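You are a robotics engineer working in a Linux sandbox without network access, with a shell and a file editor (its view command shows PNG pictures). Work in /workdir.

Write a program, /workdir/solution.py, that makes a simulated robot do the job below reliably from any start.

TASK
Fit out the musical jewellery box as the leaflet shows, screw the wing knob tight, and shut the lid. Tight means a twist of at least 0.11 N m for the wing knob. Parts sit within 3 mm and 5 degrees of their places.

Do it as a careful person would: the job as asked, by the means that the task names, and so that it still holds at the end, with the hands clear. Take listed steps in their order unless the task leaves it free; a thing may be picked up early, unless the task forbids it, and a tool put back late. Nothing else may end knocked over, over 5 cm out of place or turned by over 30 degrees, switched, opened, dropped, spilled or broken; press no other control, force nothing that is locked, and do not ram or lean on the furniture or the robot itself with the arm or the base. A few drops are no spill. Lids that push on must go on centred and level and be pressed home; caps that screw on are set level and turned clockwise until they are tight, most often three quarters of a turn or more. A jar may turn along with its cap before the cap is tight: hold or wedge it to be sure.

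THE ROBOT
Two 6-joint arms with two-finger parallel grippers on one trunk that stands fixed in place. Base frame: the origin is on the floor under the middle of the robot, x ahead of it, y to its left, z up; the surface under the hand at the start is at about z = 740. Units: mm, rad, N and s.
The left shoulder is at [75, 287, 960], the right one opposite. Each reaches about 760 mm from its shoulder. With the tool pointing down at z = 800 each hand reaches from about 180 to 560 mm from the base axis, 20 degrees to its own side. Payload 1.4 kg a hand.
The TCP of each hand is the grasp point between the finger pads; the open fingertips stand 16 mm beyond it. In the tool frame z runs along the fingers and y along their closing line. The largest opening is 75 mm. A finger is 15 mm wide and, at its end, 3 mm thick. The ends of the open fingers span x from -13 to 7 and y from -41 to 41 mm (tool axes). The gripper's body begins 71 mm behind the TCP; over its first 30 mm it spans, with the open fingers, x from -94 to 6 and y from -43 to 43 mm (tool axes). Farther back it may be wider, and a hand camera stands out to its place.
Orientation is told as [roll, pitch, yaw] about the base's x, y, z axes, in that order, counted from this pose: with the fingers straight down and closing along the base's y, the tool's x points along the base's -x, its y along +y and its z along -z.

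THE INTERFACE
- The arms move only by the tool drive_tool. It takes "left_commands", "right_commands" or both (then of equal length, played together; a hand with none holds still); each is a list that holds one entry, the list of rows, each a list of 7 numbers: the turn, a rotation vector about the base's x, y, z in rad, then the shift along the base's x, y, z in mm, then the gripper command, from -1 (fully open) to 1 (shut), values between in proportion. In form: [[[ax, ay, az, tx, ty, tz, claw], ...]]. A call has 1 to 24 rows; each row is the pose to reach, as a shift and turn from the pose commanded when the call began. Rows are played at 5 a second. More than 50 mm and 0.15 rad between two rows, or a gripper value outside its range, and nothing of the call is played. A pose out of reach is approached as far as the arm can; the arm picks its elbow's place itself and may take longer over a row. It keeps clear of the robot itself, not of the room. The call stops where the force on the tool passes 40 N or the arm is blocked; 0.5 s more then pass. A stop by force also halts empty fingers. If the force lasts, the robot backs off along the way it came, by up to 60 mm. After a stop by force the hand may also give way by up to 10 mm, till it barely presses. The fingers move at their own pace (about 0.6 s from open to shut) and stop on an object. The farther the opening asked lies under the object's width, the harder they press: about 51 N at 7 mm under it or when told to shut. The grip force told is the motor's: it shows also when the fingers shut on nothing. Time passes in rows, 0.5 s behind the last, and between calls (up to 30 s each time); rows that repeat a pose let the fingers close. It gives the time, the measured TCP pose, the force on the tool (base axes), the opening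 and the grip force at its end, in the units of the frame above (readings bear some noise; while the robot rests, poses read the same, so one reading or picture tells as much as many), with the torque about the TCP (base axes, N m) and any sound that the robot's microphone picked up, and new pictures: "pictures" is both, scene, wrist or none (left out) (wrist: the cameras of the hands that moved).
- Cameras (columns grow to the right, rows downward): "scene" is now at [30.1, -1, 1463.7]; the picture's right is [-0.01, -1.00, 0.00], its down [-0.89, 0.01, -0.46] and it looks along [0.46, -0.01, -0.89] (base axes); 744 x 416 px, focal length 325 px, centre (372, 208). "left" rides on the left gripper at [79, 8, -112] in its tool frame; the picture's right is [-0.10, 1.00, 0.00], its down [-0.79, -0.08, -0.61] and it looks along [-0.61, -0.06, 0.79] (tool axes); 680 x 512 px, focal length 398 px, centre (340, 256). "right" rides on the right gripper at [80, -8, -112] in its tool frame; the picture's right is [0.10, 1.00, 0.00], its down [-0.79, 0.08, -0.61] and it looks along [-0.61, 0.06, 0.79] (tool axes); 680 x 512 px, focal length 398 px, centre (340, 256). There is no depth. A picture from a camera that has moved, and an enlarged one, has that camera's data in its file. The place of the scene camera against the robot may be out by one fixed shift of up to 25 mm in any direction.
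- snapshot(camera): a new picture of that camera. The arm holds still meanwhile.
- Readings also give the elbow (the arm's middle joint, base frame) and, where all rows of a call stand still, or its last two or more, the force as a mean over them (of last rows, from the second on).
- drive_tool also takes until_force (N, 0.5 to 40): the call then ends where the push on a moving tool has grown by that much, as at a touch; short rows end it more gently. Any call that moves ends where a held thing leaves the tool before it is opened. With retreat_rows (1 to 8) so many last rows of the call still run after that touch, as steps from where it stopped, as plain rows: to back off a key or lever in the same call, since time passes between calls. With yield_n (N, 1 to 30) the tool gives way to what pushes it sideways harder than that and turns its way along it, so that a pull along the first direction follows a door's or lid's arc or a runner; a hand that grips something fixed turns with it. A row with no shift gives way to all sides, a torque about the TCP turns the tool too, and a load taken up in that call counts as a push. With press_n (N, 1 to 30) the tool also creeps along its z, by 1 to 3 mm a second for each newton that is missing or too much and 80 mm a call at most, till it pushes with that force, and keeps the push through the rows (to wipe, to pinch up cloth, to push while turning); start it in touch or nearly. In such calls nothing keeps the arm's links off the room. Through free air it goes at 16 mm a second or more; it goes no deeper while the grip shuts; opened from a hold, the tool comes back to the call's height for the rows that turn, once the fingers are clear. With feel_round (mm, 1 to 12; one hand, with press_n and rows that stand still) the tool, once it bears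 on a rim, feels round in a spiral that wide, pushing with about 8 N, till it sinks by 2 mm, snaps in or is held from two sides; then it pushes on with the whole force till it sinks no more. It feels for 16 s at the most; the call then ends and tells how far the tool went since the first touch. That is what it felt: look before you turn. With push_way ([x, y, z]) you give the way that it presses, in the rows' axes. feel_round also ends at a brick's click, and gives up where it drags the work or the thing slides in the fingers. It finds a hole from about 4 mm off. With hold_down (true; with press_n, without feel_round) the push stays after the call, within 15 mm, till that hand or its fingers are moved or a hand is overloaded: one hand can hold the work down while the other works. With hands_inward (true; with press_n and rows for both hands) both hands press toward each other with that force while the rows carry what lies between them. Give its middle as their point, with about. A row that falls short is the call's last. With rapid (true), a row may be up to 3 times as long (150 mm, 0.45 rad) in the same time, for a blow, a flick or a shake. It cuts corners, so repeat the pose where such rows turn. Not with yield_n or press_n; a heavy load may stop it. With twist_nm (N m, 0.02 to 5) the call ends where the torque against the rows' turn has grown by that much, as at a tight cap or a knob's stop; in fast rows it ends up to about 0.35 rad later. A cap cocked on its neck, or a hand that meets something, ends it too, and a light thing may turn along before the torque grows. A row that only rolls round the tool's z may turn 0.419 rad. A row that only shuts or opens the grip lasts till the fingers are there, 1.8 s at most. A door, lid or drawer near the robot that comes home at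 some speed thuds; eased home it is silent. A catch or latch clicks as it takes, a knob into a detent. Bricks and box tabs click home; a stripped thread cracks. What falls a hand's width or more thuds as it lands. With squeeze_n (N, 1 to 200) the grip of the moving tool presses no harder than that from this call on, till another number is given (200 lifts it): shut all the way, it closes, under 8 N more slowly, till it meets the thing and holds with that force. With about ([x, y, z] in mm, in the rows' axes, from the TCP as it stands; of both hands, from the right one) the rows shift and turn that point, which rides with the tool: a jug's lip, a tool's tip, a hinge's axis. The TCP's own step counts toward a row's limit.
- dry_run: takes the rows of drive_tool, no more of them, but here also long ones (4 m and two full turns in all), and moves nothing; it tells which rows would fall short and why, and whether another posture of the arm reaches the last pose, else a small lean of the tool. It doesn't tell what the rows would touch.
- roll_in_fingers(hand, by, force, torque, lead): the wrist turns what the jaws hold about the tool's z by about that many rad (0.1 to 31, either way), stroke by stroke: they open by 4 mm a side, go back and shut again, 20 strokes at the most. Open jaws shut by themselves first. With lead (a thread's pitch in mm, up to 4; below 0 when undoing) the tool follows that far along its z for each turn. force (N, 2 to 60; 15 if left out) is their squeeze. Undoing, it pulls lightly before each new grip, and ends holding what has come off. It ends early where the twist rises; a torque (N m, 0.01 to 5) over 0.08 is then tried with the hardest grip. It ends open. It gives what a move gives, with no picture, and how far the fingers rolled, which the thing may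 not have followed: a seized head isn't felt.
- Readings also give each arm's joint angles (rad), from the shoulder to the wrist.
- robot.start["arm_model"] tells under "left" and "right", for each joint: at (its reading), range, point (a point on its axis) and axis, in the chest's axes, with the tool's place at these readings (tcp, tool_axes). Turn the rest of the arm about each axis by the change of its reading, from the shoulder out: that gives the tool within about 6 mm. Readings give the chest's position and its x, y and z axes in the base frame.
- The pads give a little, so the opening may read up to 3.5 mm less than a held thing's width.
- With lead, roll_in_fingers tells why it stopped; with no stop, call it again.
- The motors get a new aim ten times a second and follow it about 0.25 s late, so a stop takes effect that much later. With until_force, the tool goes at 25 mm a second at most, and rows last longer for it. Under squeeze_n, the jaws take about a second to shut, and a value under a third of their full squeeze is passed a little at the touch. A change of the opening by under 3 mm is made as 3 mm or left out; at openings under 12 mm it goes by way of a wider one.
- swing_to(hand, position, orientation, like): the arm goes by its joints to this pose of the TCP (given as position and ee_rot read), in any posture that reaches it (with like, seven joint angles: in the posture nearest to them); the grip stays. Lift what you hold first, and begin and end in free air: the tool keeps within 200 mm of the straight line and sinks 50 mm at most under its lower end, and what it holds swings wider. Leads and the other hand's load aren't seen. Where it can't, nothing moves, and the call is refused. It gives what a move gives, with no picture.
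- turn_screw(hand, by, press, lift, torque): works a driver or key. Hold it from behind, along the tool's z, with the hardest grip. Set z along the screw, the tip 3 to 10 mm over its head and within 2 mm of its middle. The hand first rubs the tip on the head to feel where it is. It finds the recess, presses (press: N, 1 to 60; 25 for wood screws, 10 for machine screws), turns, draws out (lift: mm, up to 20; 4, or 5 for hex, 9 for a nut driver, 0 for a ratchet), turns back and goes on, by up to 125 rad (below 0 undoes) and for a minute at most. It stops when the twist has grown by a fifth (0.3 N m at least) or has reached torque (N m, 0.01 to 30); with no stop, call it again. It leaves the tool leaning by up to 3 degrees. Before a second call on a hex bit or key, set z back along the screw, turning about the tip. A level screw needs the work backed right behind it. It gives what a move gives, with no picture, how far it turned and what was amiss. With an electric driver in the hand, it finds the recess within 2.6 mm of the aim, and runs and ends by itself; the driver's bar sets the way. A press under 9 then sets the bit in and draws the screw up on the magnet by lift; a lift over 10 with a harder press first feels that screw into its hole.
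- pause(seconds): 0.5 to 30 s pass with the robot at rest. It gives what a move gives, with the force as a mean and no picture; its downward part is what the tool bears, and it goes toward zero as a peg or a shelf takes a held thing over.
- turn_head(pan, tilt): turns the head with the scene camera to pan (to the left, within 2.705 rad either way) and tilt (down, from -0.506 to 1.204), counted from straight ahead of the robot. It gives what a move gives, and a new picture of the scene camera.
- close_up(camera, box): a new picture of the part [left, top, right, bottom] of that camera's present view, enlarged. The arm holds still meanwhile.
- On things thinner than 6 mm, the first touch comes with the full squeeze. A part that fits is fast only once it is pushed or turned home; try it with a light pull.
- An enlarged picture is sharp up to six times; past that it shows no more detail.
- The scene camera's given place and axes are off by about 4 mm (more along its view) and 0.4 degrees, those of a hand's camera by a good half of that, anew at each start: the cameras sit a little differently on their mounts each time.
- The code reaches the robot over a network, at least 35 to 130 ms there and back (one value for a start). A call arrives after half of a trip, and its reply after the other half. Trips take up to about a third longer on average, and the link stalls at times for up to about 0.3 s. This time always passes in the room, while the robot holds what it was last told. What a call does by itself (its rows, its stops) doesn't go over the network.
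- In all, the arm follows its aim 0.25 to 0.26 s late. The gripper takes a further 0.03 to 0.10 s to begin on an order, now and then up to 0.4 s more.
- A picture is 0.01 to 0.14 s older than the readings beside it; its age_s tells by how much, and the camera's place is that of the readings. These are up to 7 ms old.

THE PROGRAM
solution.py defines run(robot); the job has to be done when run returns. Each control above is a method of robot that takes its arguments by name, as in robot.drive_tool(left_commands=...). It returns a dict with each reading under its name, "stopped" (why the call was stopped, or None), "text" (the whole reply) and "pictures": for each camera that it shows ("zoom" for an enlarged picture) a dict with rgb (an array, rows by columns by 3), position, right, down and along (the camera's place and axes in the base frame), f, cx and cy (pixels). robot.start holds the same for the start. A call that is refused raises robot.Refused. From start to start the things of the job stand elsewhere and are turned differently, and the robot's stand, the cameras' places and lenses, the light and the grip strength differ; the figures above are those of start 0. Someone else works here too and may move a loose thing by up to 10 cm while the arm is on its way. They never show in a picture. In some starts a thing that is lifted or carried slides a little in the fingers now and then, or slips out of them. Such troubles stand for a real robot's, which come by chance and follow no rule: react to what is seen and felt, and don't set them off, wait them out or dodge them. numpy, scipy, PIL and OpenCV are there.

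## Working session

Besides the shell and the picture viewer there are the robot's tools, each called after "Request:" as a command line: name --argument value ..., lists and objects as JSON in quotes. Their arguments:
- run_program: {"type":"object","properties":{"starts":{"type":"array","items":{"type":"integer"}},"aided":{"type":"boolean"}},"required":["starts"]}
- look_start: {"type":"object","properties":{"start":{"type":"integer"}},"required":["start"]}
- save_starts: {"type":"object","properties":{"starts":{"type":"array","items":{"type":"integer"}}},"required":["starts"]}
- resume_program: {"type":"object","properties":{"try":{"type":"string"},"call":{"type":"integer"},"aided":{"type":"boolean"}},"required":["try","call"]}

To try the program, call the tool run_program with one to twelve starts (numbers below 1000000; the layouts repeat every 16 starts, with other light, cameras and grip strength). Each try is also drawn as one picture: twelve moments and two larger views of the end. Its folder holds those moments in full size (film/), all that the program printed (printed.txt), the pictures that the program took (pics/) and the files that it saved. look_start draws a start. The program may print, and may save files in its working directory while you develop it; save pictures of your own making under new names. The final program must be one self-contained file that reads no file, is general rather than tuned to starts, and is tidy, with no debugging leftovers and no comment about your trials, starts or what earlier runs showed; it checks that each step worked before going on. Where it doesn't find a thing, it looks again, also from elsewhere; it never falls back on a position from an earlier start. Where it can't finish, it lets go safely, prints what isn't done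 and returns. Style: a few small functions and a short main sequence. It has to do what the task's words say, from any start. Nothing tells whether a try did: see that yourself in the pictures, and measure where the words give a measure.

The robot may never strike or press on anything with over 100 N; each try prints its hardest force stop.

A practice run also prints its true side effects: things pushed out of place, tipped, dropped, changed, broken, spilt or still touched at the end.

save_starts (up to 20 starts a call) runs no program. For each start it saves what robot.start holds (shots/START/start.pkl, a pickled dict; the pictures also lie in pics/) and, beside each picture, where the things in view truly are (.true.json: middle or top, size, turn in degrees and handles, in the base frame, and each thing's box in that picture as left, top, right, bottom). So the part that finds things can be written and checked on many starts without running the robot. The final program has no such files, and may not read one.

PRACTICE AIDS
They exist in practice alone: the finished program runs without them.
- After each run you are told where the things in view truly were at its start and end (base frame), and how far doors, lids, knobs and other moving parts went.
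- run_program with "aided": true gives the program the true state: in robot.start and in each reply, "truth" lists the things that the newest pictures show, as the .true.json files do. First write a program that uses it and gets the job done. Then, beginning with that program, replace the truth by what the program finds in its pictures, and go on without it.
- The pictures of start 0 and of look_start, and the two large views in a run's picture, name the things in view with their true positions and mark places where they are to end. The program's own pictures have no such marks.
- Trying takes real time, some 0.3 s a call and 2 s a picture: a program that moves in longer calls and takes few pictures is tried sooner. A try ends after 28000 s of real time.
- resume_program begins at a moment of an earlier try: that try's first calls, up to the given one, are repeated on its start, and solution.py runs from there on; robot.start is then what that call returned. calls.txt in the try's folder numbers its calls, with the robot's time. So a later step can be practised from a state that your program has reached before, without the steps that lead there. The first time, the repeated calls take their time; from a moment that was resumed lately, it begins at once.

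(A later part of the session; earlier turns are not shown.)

```bash
cd /workdir && cat src/j_moves.py
```

```text
# ---------------------------------------------------------------- choosing how to move a thing

@dataclass
class Hold:
    """A way for a hand to hold a thing at a place."""
    cost: float
    hand: Hand
    grasp: np.ndarray  # the tool's pose on the thing
    width: float
    place: np.ndarray = None
    gap: float = 0  # how far the fingers can open there
    rise: float = 0  # how far over the place the thing has to be let go
    askew: np.ndarray = None  # the tool's pose on the thing before that turns in between the closing fingers


def grasps(pinches, leans, shifts):
    """The poses of the tool for these pinches, each with the width between the pads."""
    return [(T @ move(shift, 0, -6 * abs(np.sin(lean))) @ turn('y', lean) @ turn('z', flip) @ move(z=-TIP), width)
            for (T, width), shift, lean, flip in product(pinches, shifts, np.radians(leans), (0, np.pi))]


def holds(bench, thing, place, choice, spares, margin, drop=0, skew=0):
    """The ways to hold the thing at a place, or up to drop over it, with the fingers opened by one of the spares.

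    skew turns the tool about the vertical. Ways like those that have failed cost more."""
    for hand, (grasp, width) in product(bench.hands, choice):
        T = nudge(place @ grasp @ move(z=TIP), np.array([0, 0, 0, 0, 0, skew])) @ move(z=-TIP)
        cost = effort(hand, T) if tilt(T) < 75 * DEG else np.inf
        itself = [] if hand.load else [(thing.kind.shape, raised(place, LIFT))]
        if cost < np.inf and clearance(raised(place @ grasp, LIFT), width + 3, itself) > 0.5:
            obstacles = bench.obstacles(hand, thing)
            cost += sum(3 / (1 + norm(between(T, M) * (0.01, 0.01, 0.01, 4, 4, 4)) ** 2) for h, M in thing.failures if h is hand)
            for rise, spare in product(np.arange(drop + 1), spares):
                gap = min(width + spare, 75)
                if (all(clearance(raised(T, rise), opening, obstacles) > margin for opening in (gap, width, (gap + width) / 2))
                        and clearance(raised(T, LIFT), gap, itself) > 1 and clearance(raised(T, LIFT), gap, obstacles[:2]) > 3):
                    yield Hold(cost + (rise / 10) ** 2 + 4 / spare + 4 * abs(skew), hand, grasp, width, place, gap, rise,
                               inv(place) @ T)
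                    break


def meeting(giver, taker):
    """The cost and the pose of a thing in the air that passes from one hold to the other."""
    if clearance(raised(taker.grasp, 2 * TABLE), taker.width + 16,
                 [(gripper(round(giver.width + 10)), raised(giver.grasp, 2 * TABLE))]) < 3.5:
        return np.inf, None
    left, right = (hold.grasp[:3, 2] for hold in sorted((giver, taker), key=lambda hold: hold.hand.side))
    level = np.eye(4)
    level[:3, :3] = Rotation.align_vectors([(0, 0, -1), (0, 1, 0)], [left + right, right - left])[0].as_matrix()
    poses = [flat(340, 0, yaw, TABLE + 160) @ turn('y', pitch) @ turn('x', lean) @ level
             for yaw, pitch, lean in product((0, -0.4, 0.4), (0, -0.4), (0, -0.3, 0.3))]
    costs = [sum(effort(hold.hand, T @ hold.grasp, (0,)) for hold in (giver, taker)) / 8 for T in poses]
    return min(costs), poses[np.argmin(costs)]


def cheapest(picks, puts, toll):
    """The cost of the best way from one of the picks to one of the puts, and that way: pick, meeting and put.

    toll is the cost of a change of hands."""
    best = np.inf, None
    for pick, put in sorted(product(picks, puts), key=lambda pair: pair[0].cost + pair[1].cost):
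        cost = pick.cost + put.cost
        if pick.hand is put.hand and pick.grasp is put.grasp and cost < best[0]:
            best = cost, (pick, None, put)
        elif pick.hand is not put.hand and cost + toll < best[0] and -0.85 < pick.grasp[:3, 2] @ put.grasp[:3, 2] < 0.3:
            awkward, T = meeting(pick, put)
            best = min(best, (cost + toll + awkward, (pick, T, put)), key=lambda item: item[0])
    return best


def seatings(bench, thing, seat, choice, margin):
    """The ways to hold a thing at its seat, from which it can be given its twist."""
    kind, puts = thing.kind, []
    for yaw in np.linspace(0, 2 * np.pi, 12 if kind.twist else 1 + kind.twofold, endpoint=False):
        for put in holds(bench, thing, bench.box.pose @ seat @ turn('z', yaw), choice, (16, 7), margin, kind.drop):
            twisted = [put.hand.solve(put.place @ turn('z', -kind.twist * share) @ put.grasp) for share in (0.5, 1)]
            sight = apply(put.place @ put.grasp, put.hand.mount[:3, 3]) - put.place[:3, 3]
            if min(map(leeway, twisted)) > 0.04:
                puts.append(replace(put, cost=3 * put.cost + bool(kind.twist) * (norm(sight[:2]) / sight[2]) ** 2))
    return sorted(puts, key=lambda put: put.cost)


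def stopovers(bench, thing, choice, puts, limit):
    """The ways to set a thing down on the table, from where it gets to one of the puts at a cost under limit."""
    kind = thing.kind
    easy = [put for hand in bench.hands for put in islice((put for put in puts if put.hand is hand), 4)]
    for (x, y), yaw in product(bench.spots(thing, 7 if kind.twist else 5), np.radians(range(0, 360, 30))):
        picks = holds(bench, thing, flat(x, y, yaw), [(put.grasp, put.width) for put in easy], (20,), 3)
        onward = cheapest(picks, easy, kind.tolls[1])[0] + 2 + 15 * kind.plank
        for stop in holds(bench, thing, flat(x, y, yaw), choice if onward < limit else [], (16, 8), 2, 4 * bool(bench.holding(thing))):
            yield replace(stop, cost=stop.cost / 2 + onward)


def way_for(bench, thing, seat):
    """The next move that brings the thing to its seat: straight there, or to a handier spot on the table first.

    Where there is none, it is a pick without a put."""
    kind, hand, best, anyhow = thing.kind, bench.holding(thing), (np.inf, None), []
    plain = grasps(kind.pinches, range(-50, 51, 10), [0])
    fine = grasps(kind.pinches + kind.odd_pinches + kind.stray_pinches * thing.fallen,
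                  range(-180, 180, 10) if thing.fallen else range(-70, 71, 5), {-kind.play, 0, kind.play})
    for choice, skews, spares in ((plain, [0], (32, 20, 13, 8)), (fine, [0], (32, 20, 13, 8)), (fine, (-0.5, -0.25, 0.25, 0.5), (24, 14))):
        picks = [Hold(0, hand, inv(hand.held), hand.width)] if hand else [
            pick for skew in skews for pick in holds(bench, thing, thing.pose, choice, spares, 0.8 if thing.holder is bench.box else 2.5, skew=skew)]
        taken, anyhow = list({id(pick.grasp): (pick.grasp, pick.width) for pick in picks}.values()), anyhow + picks
        puts = seatings(bench, thing, seat, choice + taken * bool(hand), -1 if hand and choice is fine else 0.5) if picks else []
        best = min(best, cheapest(picks, puts, kind.tolls[1]), key=lambda item: item[0])
        if puts and best[0] > puts[0].cost + 5 + 2 * bool(hand) + 15 * kind.plank:
            stops = stopovers(bench, thing, taken + plain * bool(kind.twist or thing.fallen), puts, best[0] - 1)
            best = min(best, cheapest(picks, list(stops), kind.tolls[0]), key=lambda item: item[0])
        note('way', kind.name, best[0], best[1] and [(h.hand.side, h.place is not None and round(tilt(h.place @ h.grasp) / DEG), h.width, h.gap, int(h.rise)) for h in best[1][::2]])
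        if best[0] < 16 + 8 * bool(kind.twist or thing.fallen) or hand and choice is fine:
            break
    if not anyhow:
        thing.mislay()
        raise Trouble(f'no hand can take the {kind.name}')
    return best[1] or (min(anyhow, key=lambda pick: pick.cost), None, None)


# ---------------------------------------------------------------- moving things

SPOTS = np.array(list(product(np.linspace(-4, 4, 33), repeat=2)))  # where an opening may lie, beside where it is seen


def feel_table(hand, T):
    """Where the tool at T comes near the table, touches that with the open fingers to mend the hand's height; true if so."""
    corners = np.vstack(fingers(hand.gap))
    tip = move(*corners[apply(T, corners)[:, 2].argmin()])
    over = (T @ tip)[2, 3] - TABLE
    if over < 6:
        hand.shift[2] -= np.clip(hand.peck(raised(T @ tip, -over), tip, 8) + 1.5, -8, 8)
        hand.dip(-11, tip)
    return over < 6


def take(bench, thing, hold):
    """Picks a thing up."""
    hand = hold.hand
    hand.grip(hold.gap)
    bench.reach(hand, thing.pose @ hold.askew)
    for height, seen, reach in ((50, thing.holder or thing, 25), (10, thing, 5)):
        hand.glide(raised(thing.pose @ hold.askew, height))
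        bench.sight(hand, seen, reach)
    if feel_table(hand, thing.pose @ hold.askew):
        bench.sight(hand, thing, 4)
    T = thing.pose @ hold.askew
    hand.glide(T, 5)
    hand.settle(T, 1.2)
    hand.seize(thing, hold)
    thing.holder = None
    hand.glide(raised(hand.pose, 12), 4)
    hand.glide(raised(T, LIFT))
    hand.check_load(hand.look())


def feel_for_foot(hand):
    """Brings the fingertips, nearly shut round the knob's wings, up against its foot, whose distance the camera can't tell."""
    ray = (0, 0, TIP) - hand.mount[:3, 3]
    for _ in range(4):
        hand.grip(7)
        if hand.gap < 9:
            break
        hand.grip(20)
        hand.glide(hand.pose @ move(*-6 * ray / norm(ray)), 2)
    before = hand.pose  # dev
    hand.glide(hand.pose @ move(*15 * ray / norm(ray)), 2)
    note('foot', _, (inv(before) @ hand.pose)[:3, 3])


def pass_over(bench, pick, meet, put):
    """Passes the load from one hand to the other."""
    giver, taker, thing = pick.hand, put.hand, pick.hand.load
    bench.park(taker)
    bench.go(giver, meet @ inv(giver.held))
    giver.check_load(giver.look())
    pose = giver.pose @ giver.held
    shape = joined((giver.form, move()), (Shape(fingers(giver.gap + 1, FINGER[:3]), 50), inv(giver.held)), step=1.5)
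    taker.grip(min(put.width + 16, 75))
    bench.go(taker, pose @ put.grasp @ move(z=-70))
    for back, reach in ((45, 15), (18, 4)):
        taker.glide(pose @ put.grasp @ move(z=-back), 6)
        T, support = locate(taker.anchored(taker.look()), shape, pose, reach * np.array([0.6, 0.6, 0.6, 0.002, 0.002, 0.002]), reach)
        note('pass', support, between(pose, T))
        pose = T
        if support < 0.22:
            raise Trouble(f'the {thing.kind.name} is not to be seen in the {giver.side} hand')
    taker.glide(pose @ put.grasp, 3)
    taker.settle(pose @ put.grasp, 1)
    if thing.kind.twist and put.width < 6:
        feel_for_foot(taker)
        put = replace(put, grasp=raised(put.grasp, -2))
    taker.seize(thing, replace(put, askew=put.grasp))
    giver.load = None
    giver.grip(min(pick.width + 12, 75))
    giver.glide(giver.pose @ move(z=-50), 6)
    bench.park(giver)
    taker.check_load(taker.look())


def let_go(hand, gap):
    """Opens the fingers and draws them up; fingers that are hemmed in give way and come up a little first."""
    hand.slacken()
    hand.load = None
    for _ in range(4):
        hand.grip(gap)
        if hand.gap > gap - 4:
            break
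        note('hemmed', hand.gap, gap)
        hand.grip(hand.gap - 5)
        hand.glide(raised(hand.pose, 7), 3)
    hand.glide(raised(hand.pose, 10), 4)
    hand.rise(40)


def set_down(bench, hold):
    """Sets the load down on the table."""
    hand, thing = hold.hand, hold.hand.load
    bench.reach(hand, hold.place @ inv(hand.held))
    hand.check_load(hand.look())
    hand.glide(raised(hold.place @ inv(hand.held), 14), 6)
    hand.peck(hold.place, hand.held, 8)
    T = hand.pose @ hand.held
    thing.pose, thing.fallen = flat(*T[:2, 3], heading(T)), thing.kind.plank
    let_go(hand, hold.gap)


def likeliest(misses, play):
    """The spot, beside where an opening with that play is seen, that is most worth a try after these misses.

    Each miss is a spot, with a hint of the way from there to the opening."""
    def hits(spots):
        return np.exp(-cdist(np.divide(spots, play), SPOTS / play) ** 3)

    odds = (1 + (SPOTS ** 2).sum(1)) ** -2
    for spot, hint in misses:
        odds *= (1 - 0.8 * hits([spot])[0]) * (1 + 0.6 * np.tanh((SPOTS - spot) @ hint))
    return np.r_[SPOTS[(hits(SPOTS) @ odds).argmax()], 0]


def landing(hand, rim, x, aim):
    """Where the point x of the load's foot has come to rest, against its place on the rim, and its drift on the way to its aim."""
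    point = hand.held @ move(x)
    spot, arc = (inv(rim @ move(x)) @ hand.pose @ point)[:3, 3], levers(hand.side, hand.q, point)[1, :3] @ rim[:3, :3]
    return spot, spot - aim - arc / arc[2] * (spot - aim)[2]


def enter(bench, hand, seat):
    """Pecks with the load at its opening till it is in; each miss shows which end has caught, how far aside and how high."""
    kind = hand.load.kind
    reach, play = kind.shape.high[0], (2.2, 0.65) if kind.plank else (1.1, 1.1)
    misses, mends = {end: [] for end in BOTH}, {end: np.zeros(3) for end in BOTH}
    for _ in range(16):
        bench.sight(hand, bench.box, 4)
        rim = raised(bench.box.pose @ seat, kind.entry)
        aims = {end: likeliest(misses[end], play) + mends[end] for end in BOTH}
        slope = (aims[1] - aims[-1]) / (2 * reach)
        note('aims', aims[1], aims[-1])
        height = hand.peck(rim @ move(*(aims[1] + aims[-1]) / 2) @ turn('z', slope[1]) @ turn('y', -slope[2]), hand.held, 7)
        x, y, _ = hand.reading('torque') @ rim[:3, :3]
        if height + 0.5 * hand.reading('contact_force')[2] + 25 * np.hypot(x, y) < -2.8:
            return
        bench.sight(hand, bench.box, 4)
        for end in [1 if y < 0 else -1] if kind.plank else BOTH:
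            spot, drift = landing(hand, raised(bench.box.pose @ seat, kind.entry), end * reach, aims[end])
            note('miss', end, spot, drift)
            misses[end].append((spot[:2], np.clip((3 * y, -3 * x), -1, 1) * (0.4 if kind.plank else 1)))
            mends[end] = np.r_[(0.4 * mends[end] - 0.6 * drift)[:2], np.clip(spot[2], -5, 5) * kind.plank]
        hand.dip(height - 10, hand.held)
    raise Trouble(f'the {kind.name} does not go in')


def find_stud(hand, rim, ray, misses):
    """Pecks with the knob, first beside the hole to learn its height along the camera's ray; true once it sinks onto the stud."""
    error = hand.peck(move(*4 * hand.pose[:2, 1]) @ rim, hand.held, 7)
    if abs(error) > 6:
        return False
    hand.held = hand.grasped = move(*ray * error / -(hand.pose[2, :3] @ ray)) @ hand.held
    mend = np.zeros(3)
    for _ in range(6):
        aim = likeliest(misses, (1.1, 1.1)) + mend
        if hand.peck(rim @ move(*aim), hand.held) < -1.1:
            return True
        spot, drift = landing(hand, rim, 0, aim)
        misses.append((spot[:2], (0, 0)))
        mend = 0.5 * (mend - drift)
    return False


def thread_on(bench, hand, seat, misses):
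    """Finds the stud with the knob and turns that as far as the arm allows; true if it has stayed on, else it is turned free."""
    def turning(angles):
        return list(takewhile(lambda q: leeway(q) > 0.04, (hand.solve(axis @ turn('z', a) @ inv(hand.held)) for a in np.radians(angles))))

    bench.sight(hand, bench.box, 4)
    rim, ray = raised(bench.box.pose @ seat, WING_KNOB.entry), hand.held[:3, 3] - hand.mount[:3, 3]
    found = find_stud(hand, rim, ray, misses)
    spy(bench, hand, 'in' if found else 'out')
    axis = flat(*(hand.pose @ hand.held)[:2, 3], heading(rim), rim[2, 3] - 2.5) if found else hand.pose @ hand.held
    path, free = turning(range(0, -181, -5)) * found, turning(range(0, 31, 5))
    if path:
        hand.follow(path, 2.5)
        bench.sight(hand, bench.box, 6)
        off = between(bench.box.pose @ seat, hand.pose @ hand.held)
        note('thread', 5 * len(path) - 5, off, hand.reading('contact_force'))
        spy(bench, hand, 'turned')
        if norm(np.cross(off[:3], hand.pose[:3, :3] @ ray)) < 3 * norm(ray):
            return True
    hand.follow(path[::-1] + free or [hand.q])
    hand.glide(raised(hand.pose, 11), 4)
    return False


def push_down(bench, hand, seat, rise):
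    """Takes the load, which is in its opening, down to that height over its seat, pushing if it sticks; false if it has caught."""
    for press in (0, 3):
        hand.glide(raised(bench.box.pose @ seat @ inv(hand.held), rise - 1), 3, press)
        note('down', press, between(bench.box.pose @ seat, hand.pose @ hand.held), hand.reading('torque'))
        if (hand.pose @ hand.held - bench.box.pose @ seat)[2, 3] < max(rise + 2.5, hand.load.kind.drop):
            break
    hand.slacken()
    bench.sight(hand, bench.box, 4)
    off = between(bench.box.pose @ seat, hand.pose @ hand.held)
    note('release', off)
    return off[2] < rise + 7 and norm(off[3:]) < 8 * DEG


def seat_in(bench, thing, seat, hand, grasp):
    """Takes note that a thing is at its seat, and of where to look at it from; a divider's tilt shows only from the side."""
    thing.holder, thing.slot, thing.pose, thing.fallen = bench.box, seat, bench.box.pose @ seat, False
    T = raised(thing.pose @ grasp, 65 if thing.kind.plank else 50)
    poses = [T @ turn('z', roll) @ move(30) for roll in (1.1, -1.1, 0.7, -0.7)] if thing.kind.plank else [T]
    thing.lookout = hand, inv(bench.box.pose) @ min(poses, key=lambda T: effort(hand, T, [0]))


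def adopt(bench, thing, seat):
    """Counts a thing that has fallen nearly into its seat as fitted, so that it is only pressed home."""
    for put in seatings(bench, thing, seat, grasps(thing.kind.pinches, range(-50, 51, 10), [0]), 0.5):
        off = between(put.place, thing.pose)
        if norm(off[:2]) < 5 and off[2] < 15 and norm(off[3:5]) < 20 * DEG and abs(off[5]) < 16 * DEG:
            return seat_in(bench, thing, inv(bench.box.pose) @ put.place, put.hand, put.grasp)


def bring_in(bench, hold):
    """Lowers the load into the box and lets it go there."""
    hand, thing, kind = hold.hand, hold.hand.load, hold.hand.load.kind
    seat, high, misses = inv(bench.box.pose) @ hold.place, max(kind.entry + 24, 46), []
    outward = np.sign(round(seat[0, 3] + BAY)) * (kind is RING_ROLL)  # an outer roll goes in free and then hugs its wall

    def tool(height):
        return raised(bench.box.pose @ seat @ inv(hand.held), height)

    bench.reach(hand, tool(0))
    hand.glide(tool(high))
    bench.sight(hand, bench.box, 15)
    hand.glide(tool(high - 8), 5)
    for _ in range(3):
        hand.glide(tool(kind.entry + 11), 5)
        if kind.twist and thread_on(bench, hand, seat, misses):
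            seat = flat(*seat[:2, 3], heading(inv(bench.box.pose) @ hand.pose @ hand.held), seat[2, 3])
            break
        if not kind.twist:
            enter(bench, hand, move(-2.5 * outward) @ seat)
            if push_down(bench, hand, move(2 * outward) @ seat, hold.rise):
                break
    else:
        raise Trouble(f'the {kind.name} does not go in')
    seat_in(bench, thing, seat, hand, inv(hand.held))
    let_go(hand, hold.gap)


def press_home(bench, thing, found):
    """Presses a part that sits askew down at its highest spot, and strokes it toward its seat."""
    hand, lookout = thing.lookout
    corners = thing.kind.shape.corners
    spots = [(*corners[:, :2].max(0) * 0.6 * signs, corners[:, 2].max()) for signs in product(BOTH, BOTH)]
    spot = max(spots, key=lambda spot: apply(found, spot)[2])
    top, home = apply(found, spot), apply(thing.pose, spot)
    T = bench.box.pose @ lookout
    T = move(*top - apply(T, (0, 0, TIP))) @ raised(T, 6 * np.sin(tilt(T)))
    stroke = (home - top) * (1.5, 1.5, 1)
    hand.grip(0, SOFT)
    hand.glide(raised(T, 12))
    hand.glide(raised(T, -3), 3)
    hand.glide(raised(hand.pose, -1), 3, 4)
    hand.glide(move(*stroke) @ T, 1.5, 4)
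    note('pressed', top - home, apply(hand.pose, (0, 0, TIP)) - home)
    hand.slacken()
    hand.glide(raised(hand.pose, 15), 4)
    hand.rise(25)
    hand.grip(60)


def secure(bench, thing):
    """Sees whether a part sits well in the box and presses it home if not; false if it has to be fetched anew."""
    (hand, lookout), corners = thing.lookout, thing.kind.shape.corners
    for count in range(4):
        if norm(between(hand.pose, bench.box.pose @ lookout) * (1, 1, 1, 80, 80, 80)) > 25:
            bench.park(bench.other(hand))
            bench.go(hand, bench.box.pose @ lookout)
        found, support = bench.inspect(hand, thing)
        proud = (apply(found, corners) - apply(thing.pose, corners))[:, 2].max()
        note('proud', proud)
        tell(bench, thing)
        if support > 0.35 and proud < thing.kind.proud * (1 + 0.25 * count):
            return True
        if support < 0.35 or count == 3 or thing.kind is WORKS or proud > 15 and thing.kind.plank:
            break
        press_home(bench, thing, found)
    thing.lose(thing.pose)
    return False


def put_aside(bench, hand):
    """Sets the load on the table, upright if it can be, else however it sits in the fingers."""
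    thing, ways = hand.load, []
    corners = np.vstack([apply(hand.held, thing.kind.shape.corners), gripper(round(hand.gap)).corners])
    for (x, y), yaw, (extra, tool) in product(bench.spots(thing, 8), np.radians(range(0, 360, 30)),
                                              ((0, inv(hand.held)), (30, turn('y', -0.2) @ DOWN))):
        T = flat(x, y, yaw) @ tool
        T = move(*(x, y) - (T @ hand.held)[:2, 3], TABLE + 1 - apply(T, corners)[:, 2].min()) @ T
        ways.append((extra + effort(hand, T) + 100 * (clearance(T, 75, bench.obstacles(hand)) < 3), T))
    if not ways:
        raise Trouble(f'there is no room for the {thing.kind.name}')
    T = min(ways, key=lambda way: way[0])[1]
    bench.reach(hand, T)
    hand.glide(raised(T, 14))
    hand.peck(raised(T @ hand.held, -1), hand.held, 8)
    thing.lose(hand.pose @ hand.held)
    let_go(hand, min(hand.width + 20, 75))


def fit(bench, kind, seat):
    """Brings a thing of this kind to its seat in the box."""
    pressed = False
    for _ in range(16):
        thing = bench.seated(kind, seat) or bench.fetchable(kind)
        if thing.holder is bench.box and thing.fallen and not pressed:
            adopt(bench, thing, seat)
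        if thing in bench.contents():
            if secure(bench, thing):
                return thing
            pressed = True
            continue
        pick, meet, put = way_for(bench, thing, seat)
        hold, failures = put if pick.hand.load else pick, thing.failures
        thing.failures += ((hold.hand, hold.place @ hold.askew),) if hold else ()  # till the move is through
        if not pick.hand.load:
            take(bench, thing, pick)
        elif put is None:
            put_aside(bench, pick.hand)
        elif meet is not None:
            pass_over(bench, pick, meet, put)
            if kind.tolls[1] == np.inf:
                set_down(bench, put)
        elif put.place[2, 3] < TABLE + 2:
            set_down(bench, put)
        else:
            bring_in(bench, put)
        thing.failures = failures
    raise Trouble(f'the {kind.name} does not get to its seat')
```

```bash
cd /workdir && cat src/k_knob.py src/l_lid.py src/m_main.py
```

```text
# ---------------------------------------------------------------- the wing knob

TIGHT = 0.2  # N m of twist beyond that of the free-running knob
ROLLS = np.linspace(0, np.pi, 13)  # the rolls in a stroke at which the twist is read
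LAG = 60 * DEG  # how far the wings may trail the fingers and still be taken between them


def spanner(knob, hand, lean):
    """The pose of fingertips that stand over the knob, leaning outward, and the gap that its wings need."""
    gap = 14 + 8 * np.tan(lean)
    T = flat(*knob[:2, 3], bearing(hand, knob), knob[2, 3] + 16 + (gap / 2 - 2) * np.sin(lean))
    return T @ turn('y', -lean) @ DOWN @ move(z=3 - TIP), gap


def stroke_plan(bench, knob):
    """The hand, the lean and the first roll for the easiest half turns of the knob."""
    def cost(hand, lean, first):
        poses = [spanner(knob.pose, hand, lean)[0] @ turn('z', first + roll) for roll in ROLLS[::2]]
        room = min(leeway(hand.solve(raised(T, height))) for T in poses for height in (-5, 30))
        free = room > 0.03 and all(clearance(T, 44, bench.obstacles(hand, knob)) > 2 for T in poses)
        return (0.1 / room) ** 2 + (lean / 0.25) ** 2 + (norm((hand.pose - knob.pose)[:3, 3]) > 150) if free else np.inf

    plan = min(product(bench.hands, np.radians(range(0, 36, 5)), np.radians((-110, -90, -70))), key=lambda plan: cost(*plan))
    if cost(*plan) == np.inf:
        raise Trouble('no hand can turn the wing knob')
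    return plan


def stroke(hand, path, usual):
    """Rolls the tool along the rest of a path, reading the twist; true if that rises by enough over the usual one."""
    for (start, end), twists in zip(pairwise(path), usual):
        hand.follow(np.linspace(start, end, 3)[1:])
        twist = abs(hand.reading('torque') @ hand.read[:3, 2])
        if twist > np.median(twists or 0.12) + TIGHT:
            note('tight', len(usual), twist, twists)
            return True
        twists.append(twist)
    note('stroke', [round(float(u[-1]), 2) for u in usual if u])
    return False


def rehearse(bench, hand, tools):
    """Goes through the poses of a stroke in the air, backward; gives what the joints are off by, against the first pose."""
    paths = []
    bench.reach(hand, tools()[-1])
    for k in (-1, len(ROLLS) // 2, 0):
        hand.follow(np.linspace(hand.q, hand.solve(raised(tools()[k], 30)), 16)[1:])
        bench.sight(hand, bench.box, 15 if k < 0 else 8)
        paths.append(np.array([hand.solve(T) for T in tools()]))
    shares = np.array([np.interp(ROLLS, ROLLS[::6], row) for row in np.eye(3)[::-1]])
    return (shares[..., None] * paths).sum(0) - paths[-1]


def tighten(bench, knob):
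    """Screws the knob down by half turns, its wings loose between the fingers, till it twice refuses to go on."""
    hand, lean, first = stroke_plan(bench, knob)
    note('strokes', hand.side, lean / DEG, first / DEG)

    def tools():
        return [spanner(knob.pose, hand, lean)[0] @ turn('z', first + roll) for roll in ROLLS]

    hand.grip(44)
    mend, usual, refusals = rehearse(bench, hand, tools), [[] for _ in ROLLS], 0
    note('mend', [between(T, hand.place(hand.solve(T) + d)) for T, d in zip(tools(), mend)][6], [between(T, hand.place(hand.solve(T) + d)) for T, d in zip(tools(), mend)][12])
    for _ in range(30):
        found, support = bench.inspect(hand, knob)
        if support < 0.35:
            knob.lose(knob.pose)
            raise Trouble('the wing knob is not on its stud')
        height = np.clip(knob.slot[2, 3] + 0.3 * (found - knob.pose)[2, 3] - 0.3, 34, 39)
        knob.slot = flat(*knob.slot[:2, 3], heading(inv(bench.box.pose) @ found), height)
        knob.pose = bench.box.pose @ knob.slot
        if refusals == 2:
            hand.rise(30)
            return
        wings = inv(tools()[0]) @ found
        start = np.searchsorted(ROLLS, (np.arctan2(wings[1, 0], wings[0, 0]) + LAG) % np.pi - LAG)
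        path = [hand.solve(T) for T in tools()] + mend
        hand.follow([*np.linspace(hand.q, path[0], 4)[1:], *path[1:start + 1]])
        hand.grip(spanner(knob.pose, hand, lean)[1])
        refusals = refusals + 1 if stroke(hand, path[start:], usual[start:]) else 0
        hand.slacken()
        hand.grip(44)
        note('start', int(start)); spy(bench, hand, 'yaw')
        hand.follow(path[np.argmin(np.linalg.norm(path - hand.q, axis=1))::-1])
    raise Trouble('the wing knob does not get tight')


def screw_on(bench, kind, seat):
    tighten(bench, fit(bench, kind, seat))


# ---------------------------------------------------------------- the lid

BALANCE = 73 * DEG  # the lid falls shut from below this angle and open from above it
OVERLAP = 24  # how far the fingers that carry the lid reach past its edge
BACK = 55  # how far a hand draws back to be clear of the lid


def lifting(spot, lean, flip):
    """The pose and the gap, for each angle of the lid, of fingers that hold it by a wall."""
    way = turn('x', lean) @ turn('z', np.pi / 2) if abs(spot[0]) > 100 else turn('y', lean)
    return lambda angle: (lid_at(angle) @ move(*spot, 9) @ way @ turn('z', flip) @ move(z=8 - TIP), 22)


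def carrying(top, spot, swings, leans, flip):
    """The same for open fingers that carry an edge of the lid between them and at last slide out from under it."""
    def at(angle):
        swing, lean = (np.interp(angle, (0.2, top), ends[::-1]) for ends in (swings, leans))
        tipped = np.clip((BALANCE - angle) / (12 * DEG), 0, 1)
        gap = min(75, 33 * np.cos(lean) + (OVERLAP + 33 * abs(np.sin(lean))) * abs(np.tan(lean)) + 12)
        inset = 1 / max(np.sin(swing) / (112 - abs(spot[0])), np.cos(swing) / (134.45 + spot[1]))
        edge = (move(*spot, 33 * (1 - tipped)) @ turn('z', np.sign(spot[0]) * swing)
                @ move(y=-inset) @ turn('x', -np.pi / 2 - lean))
        across = np.interp(tipped, (0, 1), (gap / 2 - 4 - OVERLAP * max(0, np.tan(lean)), -gap / 2))
        overlap = min(OVERLAP, (16 - spot[1]) * angle - 3)
        return lid_at(angle) @ edge @ move(0, across, overlap - TIP) @ turn('z', flip), gap
    return at


def lift_tracks():
    spots = [*product((-108.5, 108.5), (-55, -75, -100, -115)), *product((-92, -45, 0, 45, 92), [-131])]
    return [(40 / -spot[1], lifting(spot, lean, flip))
            for spot, lean, flip in product(spots, np.radians(range(-60, 61, 6)), (0, np.pi))]


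def fork_tracks(top):
    choices = {(96, 118.5): (0, 20, 40, 55, 70, 85, 100), (96, 85): (45, 57, 70, 85, 100), (96, 60): (68, 90, 110),
               (45, 118.5): (0, 22, 45)}
    edges = [((x * s, -y), swings) for s in BOTH for (x, y), choice in choices.items()
             for swings in product(np.radians(choice), repeat=2) if abs(swings[0] - swings[1]) < 50 * DEG]
    return [(100 / -spot[1] + abs(swings[0] - swings[1]) + abs(leans[0]) + leans[1] + 0.7 * (np.cos(flip) * spot[0] < 0),
             carrying(top, spot, swings, leans, flip))
            for (spot, swings), leans, flip in product(edges, np.radians([*product((-38, -24, -5, 18), (28, 42))]), (0, np.pi))]


def workable(bench, box, tracks, top, end):
    """The handiest tracks, each with its cost and hand, that keep clear of everything from the angle top to end."""
    def stances(track, count):
        T, gap = track(top)
        return [(T @ move(z=-BACK), gap, top)] + [(*track(angle), angle) for angle in np.linspace(top, end, count)]

    def cost(hand, poses):
        return (0.2 / max(min(leeway(hand.solve(box @ T)) for T, _, _ in poses), 0.01)) ** 2

    def clear(hand, poses):
        things = bench.obstacles(hand, bench.box, *bench.contents()) + [(BOX, box), (CONTENTS, box)]
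        return cost(hand, poses) < 12 and all(
            clearance(box @ T, gap, things[:2]) > 6 and clearance(box @ T, gap, things[2:]) > 0.5
            and clearance(box @ T, gap + 8, [(LID, box @ lid_at(angle))]) > 2 for T, gap, angle in poses)

    rated = sorted(((extra + cost(hand, poses), hand, track) for extra, track in tracks for poses in [stances(track, 4)]
                    for hand in bench.hands), key=lambda way: way[0])
    return [way for hand in bench.hands for way in islice(
        (way for way in rated if way[1] is hand and way[0] < 12 and clear(hand, stances(way[2], 2 + int(5 * abs(top - end))))), 100)]


def lid_plan(bench, box):
    """How one hand raises the lid and the other takes it over: the cost, the angle for that, and each hand with its track."""
    best = [np.inf]
    for top in np.radians((98, 112, 126, 140, 152, 162)):
        lifts = workable(bench, box, lift_tracks(), top, np.pi)
        forks = workable(bench, box, fork_tracks(top), top, 0.04) if lifts else []
        arms = [[(*way, skeleton(way[1], [box @ way[2](top)[0] @ move(z=-back) for back in (0, BACK)])) for way in ways]
                for ways in (lifts, forks)]
        for (a, lifter, lift, one), (b, carrier, fork, other) in product(*arms):
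            room = (cdist(one[:, :3], other[:, :3]) - one[:, 3:] - other[:, 3]).min() if lifter is not carrier else 0
            if room > 22 and (cost := a + b + 2 * top + (35 / room) ** 2) < best[0]:
                best = cost, top, lifter, lift, carrier, fork
    note('lid plan', box[:2, 3].round(), best[0], best[1:] and (round(best[1] / DEG), best[2].side))
    return best


def fit_lid(bench, view, angles, spread, reach, variants=((0,) * 6,)):
    """The pose of the box, the support and the angle of the lid that fit a view best, from these first guesses."""
    view.blockers += [(CONTENTS, bench.box.pose, 0)]
    fits = [(*locate(view, with_lid(angle), bench.box.pose, spread, reach, variants), angle) for angle in angles]
    for step in np.radians((4, 2, 1)):
        T, _, angle = max(fits, key=lambda fit: fit[1])
        fits += [(*refine([view], with_lid(near), T, spread, (6, 4, 3, 2, 2), bench.box.pose)[:2], near)
                 for near in np.clip((angle - step, angle + step), 0, np.pi)]
    return max(fits, key=lambda fit: fit[1])


def watch_lid(bench, *angles):
    """Sees from the head where the box stands; gives the angle of its lid, which is near one of these."""
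    view = head_view(bench.link, apply(bench.box.pose, np.vstack([with_lid(angle).corners for angle in angles])))
    view.pose = raised(view.pose, bench.rise)
    view.blockers = [(gripper(round(hand.gap)), hand.pose, 8) for hand in bench.hands]
    T, support, angle = fit_lid(bench, view, angles, (20, 20, 1, 0.003, 0.003, 0.1), 35,
                                [(0, 0, 0, 0, 0, yaw) for yaw in (-0.1, 0, 0.1)])
    note('head lid', support, angle / DEG, between(bench.box.pose, T))
    if support < 0.35:
        raise Trouble('the lid is not to be seen')
    bench.place(bench.box, flat(*T[:2, 3], heading(T)))
    bench.box.kind = replace(JEWEL_BOX, shape=with_lid(angle))
    return angle


def sight_lid(bench, hand, angle, reach):
    """Mends the hand's pose by a look at the box with its lid near that angle; false if the box isn't seen."""
    view, other = hand.anchored(hand.look()), bench.other(hand)
    view.blockers += [(gripper(round(other.gap)), other.pose, 0)]
    T, support, angle = fit_lid(bench, view, [angle], reach * np.array([0.8, 0.8, 0.8, 0.002, 0.002, 0.002]), reach)
    note('lid', support, angle / DEG, between(bench.box.pose, T))
    if support > 0.45:
        hand.correct(bench.box.pose @ inv(T) @ hand.pose)
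    return support > 0.45


def swing_lid(bench, hand, track, start, end, step, lift):
    """Takes the hand along its track, bearing so many N of the lid's weight."""
    angles = np.linspace(start, end, int(abs(end - start) / step) + 2)[1:]
    hand.follow([hand.solve(bench.box.pose @ track(angle)[0]) for angle in angles], -lift)


def pinch_lid(bench, hand, track):
    """Takes the open lid by a wall."""
    T, gap = track(np.pi)
    hand.grip(gap)
    bench.reach(hand, bench.box.pose @ T)
    for height, reach in ((55, 25), (28, 5)):
        hand.glide(raised(bench.box.pose @ T, height))
        bench.sight(hand, bench.box, reach)
    hand.glide(bench.box.pose @ T, 5)
    hand.settle(bench.box.pose @ T, 1.5)
    hand.slacken()
    hand.grip(0, 30)
    note('lid grip', hand.gap, hand.reading('finger_force'))
    if not 4.5 < hand.gap < 10:
        raise Trouble('the fingers missed the lid')


def fork_lid(bench, hand, track, angle):
    """Puts open fingers round the edge of the lid that the other hand holds up."""
    T, gap = track(angle)
    T = bench.box.pose @ T
    hand.grip(75)
    bench.go(hand, T @ move(z=-BACK))
    hand.glide(T @ move(z=10 - BACK), 6)
    if not sight_lid(bench, hand, angle, 20):
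        raise Trouble('the raised lid is not to be seen')
    hand.glide(T @ move(z=20 - BACK), 5)
    hand.glide(T, 5)
    hand.grip(gap)


def lower_lid(bench, hand, track, top):
    stops = [top, *(angle for angle in np.radians((135, 118, 100, 85, 70, 58, 42, 32, 22, 12)) if angle < top - 4 * DEG)]
    for start, end in pairwise(stops):
        hand.grip(track(start)[1])
        swing_lid(bench, hand, track, start, end, 2.5 * DEG, 1.0 * (end < BALANCE))
        if 35 * DEG < end < 45 * DEG:
            sight_lid(bench, hand, end, 8)
            tell(bench, None)
    hand.settle(bench.box.pose @ track(stops[-1])[0], 1.5)
    tell(bench, None)
    for start, end in pairwise(np.radians((12, 8, 4, 0))):
        swing_lid(bench, hand, track, start, end, 0.6 * DEG, 1)
        tell(bench, None)
    hand.glide(hand.pose @ move(z=-30), 6)


def pass_lid_down(bench, top, lifter, lift, carrier, fork):
    """One hand raises the lid, and the other takes it over and lets it down."""
    pinch_lid(bench, lifter, lift)
    try:
        swing_lid(bench, lifter, lift, np.pi, top, 3 * DEG, 2.5)
        tell(bench, None)
        angle = watch_lid(bench, *top + np.radians((-8, 0, 8, 16)))
        if lifter.gap < 4.5 or abs(angle - top) > 20 * DEG:
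            raise Trouble('the lid has slipped')
        fork_lid(bench, carrier, fork, angle)
    except Trouble:
        back_off(carrier)
        bench.park(carrier)
        if lifter.gap > 4.5:
            swing_lid(bench, lifter, lift, top, np.pi, 3 * DEG, 2.5)
        raise
    tell(bench, None)
    lifter.slacken()
    lifter.grip(24)
    lifter.glide(lifter.pose @ move(z=-BACK), 6)
    bench.park(lifter)
    lower_lid(bench, carrier, fork, angle)
    bench.box.kind = replace(JEWEL_BOX, shape=with_lid(0))


def lid_angle(bench):
    bench.park(*bench.hands)
    return watch_lid(bench, 0, 10 * DEG, np.pi)


def nearer_places(bench):
    """Poses to which the open box can be drawn toward the robot, along one of its sides."""
    box = bench.box.pose
    way = min((s * box[:3, k] for k in (0, 1) for s in BOTH), key=lambda axis: axis[0])
    others = np.vstack([apply(t.pose, t.kind.shape.points) for t in bench.standing(bench.box, *bench.contents())])
    return list(takewhile(lambda T: T[0, 3] > 360 and OPEN_BOX.distance(apply(inv(T), others[others[:, 0] < box[0, 3] + 100])) > 5,
                          (move(*way * distance) @ box for distance in (28, 60, 90, 120, 150))))


def draw_box(bench, goal):
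    """Slides the box to the goal by its lid."""
    ways = [(cost + effort(hand, goal @ track(np.pi)[0]), hand, track)
            for cost, hand, track in workable(bench, bench.box.pose, lift_tracks(), 170 * DEG, np.pi)]
    cost, hand, track = min(ways, key=lambda way: way[0], default=(np.inf, None, None))
    if cost == np.inf:
        raise Trouble('the box cannot be drawn nearer')
    pinch_lid(bench, hand, track)
    bench.home = bench.box.pose if bench.home is None else bench.home
    hand.glide(raised(goal @ track(np.pi)[0], 2), 4)
    bench.place(bench.box, goal)
    let_go(hand, 24)


def shut(bench):
    """Shuts the lid; a box that stands too far off for that is first drawn nearer."""
    while lid_angle(bench) > np.pi / 2:
        plan, goal = lid_plan(bench, bench.box.pose), None
        bound = plan[0] - 2.5
        for T in nearer_places(bench):
            if bound > 8 and (cost := lid_plan(bench, T)[0]) < bound:
                bound, goal = cost - 1.5, T
        if goal is not None:
            draw_box(bench, goal)
        elif plan[0] < np.inf:
            pass_lid_down(bench, *plan[1:])
            break
        else:
            raise Trouble('no hands can shut the lid')
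    if lid_angle(bench) > 2.5 * DEG:
        raise Trouble('the lid is not shut')


def push_back(bench):
    """Pushes the shut box back to where it stood, if it was drawn nearer."""
    for _ in range(4):
        away = np.zeros(2) if bench.home is None else apply(inv(bench.box.pose), bench.home[:3, 3])[:2]
        if norm(away) < 32:
            return
        quarter = round(np.arctan2(away[1], away[0]) * 2 / np.pi)
        face = bench.box.pose @ turn('z', quarter * np.pi / 2) @ move((-120, -75)[quarter % 2], 0, 22)
        ways = [(hand, [face @ move(along) @ turn('y', -lean) @ turn('z', roll) @ DOWN @ move(z=-TIP)
                        for along in (-20, abs(away).max() + 3)])
                for hand, lean, roll in product(bench.hands, np.radians((20, 30)), np.radians((-90, 90)))]
        hand, (start, end) = min(ways, key=lambda way: sum(
            effort(way[0], T) + 100 * (clearance(T, 12, bench.obstacles(way[0])[:2]) < 8) for T in way[1]))
        hand.grip(12)
        bench.reach(hand, start)
        hand.glide(start)
        hand.glide(end, 5)
        bench.place(bench.box, move(*between(start, end)[:3] - 30 * face[:3, 0]) @ bench.box.pose)
        hand.glide(move(*-20 * face[:3, 0]) @ end)
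        hand.glide(raised(hand.pose, LIFT))
        lid_angle(bench)
    raise Trouble('the box does not go back')


# ---------------------------------------------------------------- recovering from trouble

TRIES = 6


def back_off(hand):
    """Draws the tool away from its work, stepping aside where the way is barred; empty fingers open a little first."""
    if hand.pose[0, 3] < 200 and abs(hand.pose[1, 3]) > 480:
        return
    if not hand.load and hand.gap < 60:
        hand.grip(hand.gap + 12)
    for aside in (None, move(z=25), move(0, -25 * SIDE[hand.side], 8), move(-25, 0, 8), move(25, 0, 8)):
        try:
            if aside is not None:
                hand.glide(aside @ hand.pose, 6)
            T = hand.pose
            back = 45 * (not hand.load and (T[2, 3] > TABLE + LIFT or tilt(T) > 45 * DEG))
            hand.rise(np.clip(TABLE + 120 - (T @ move(z=-back))[2, 3], 0, LIFT), back)
            break
        except Trouble as trouble:
            print(trouble)
    hand.resync()


def recover(bench, keep):
    """Frees the hands; a load stays in the fingers only if it is to be kept and is seen to sit well."""
    for hand in sorted(bench.hands, key=lambda hand: bool(hand.load)):
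        back_off(hand)
    if bench.box.pose is None:
        bench.survey()
    for hand in bench.hands:
        if hand.load:
            try:
                hand.check_load(hand.look())
            except Trouble:
                keep = False
            if not keep:
                put_aside(bench, hand)


def attempt(bench, step):
    """Carries out a step, and after trouble tries again; true once it is done."""
    trouble = None
    for count in range(TRIES):
        try:
            if trouble:
                recover(bench, keep=count % 3 > 0)
            if bench.box.pose is None or trouble:
                bench.look_round()
            step(bench)
            return True
        except Exception as error:
            trouble = error
            print(trouble)
            note('TROUBLE', trouble if isinstance(trouble, Trouble) else __import__('traceback').format_exc())
            tell(bench, None)
    return False


def stand_clear(bench):
    recover(bench, keep=False)
    bench.park(*bench.hands)


# ---------------------------------------------------------------- the main sequence

def steps():
    for kind, seat in SEATS:
        verb, step = ('screw on', screw_on) if kind.twist else ('fit', fit)
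        yield f'{verb} the {kind.name}', partial(step, kind=kind, seat=seat)
    yield 'shut the lid', shut
    yield 'put the box back', push_back


def run(robot):
    bench, todo = Bench(robot), list(steps())
    while todo and attempt(bench, todo[0][1]):
        todo.pop(0)
    attempt(bench, stand_clear)
    print('not done: ' + ', '.join(name for name, _ in todo) if todo else 'done')
```

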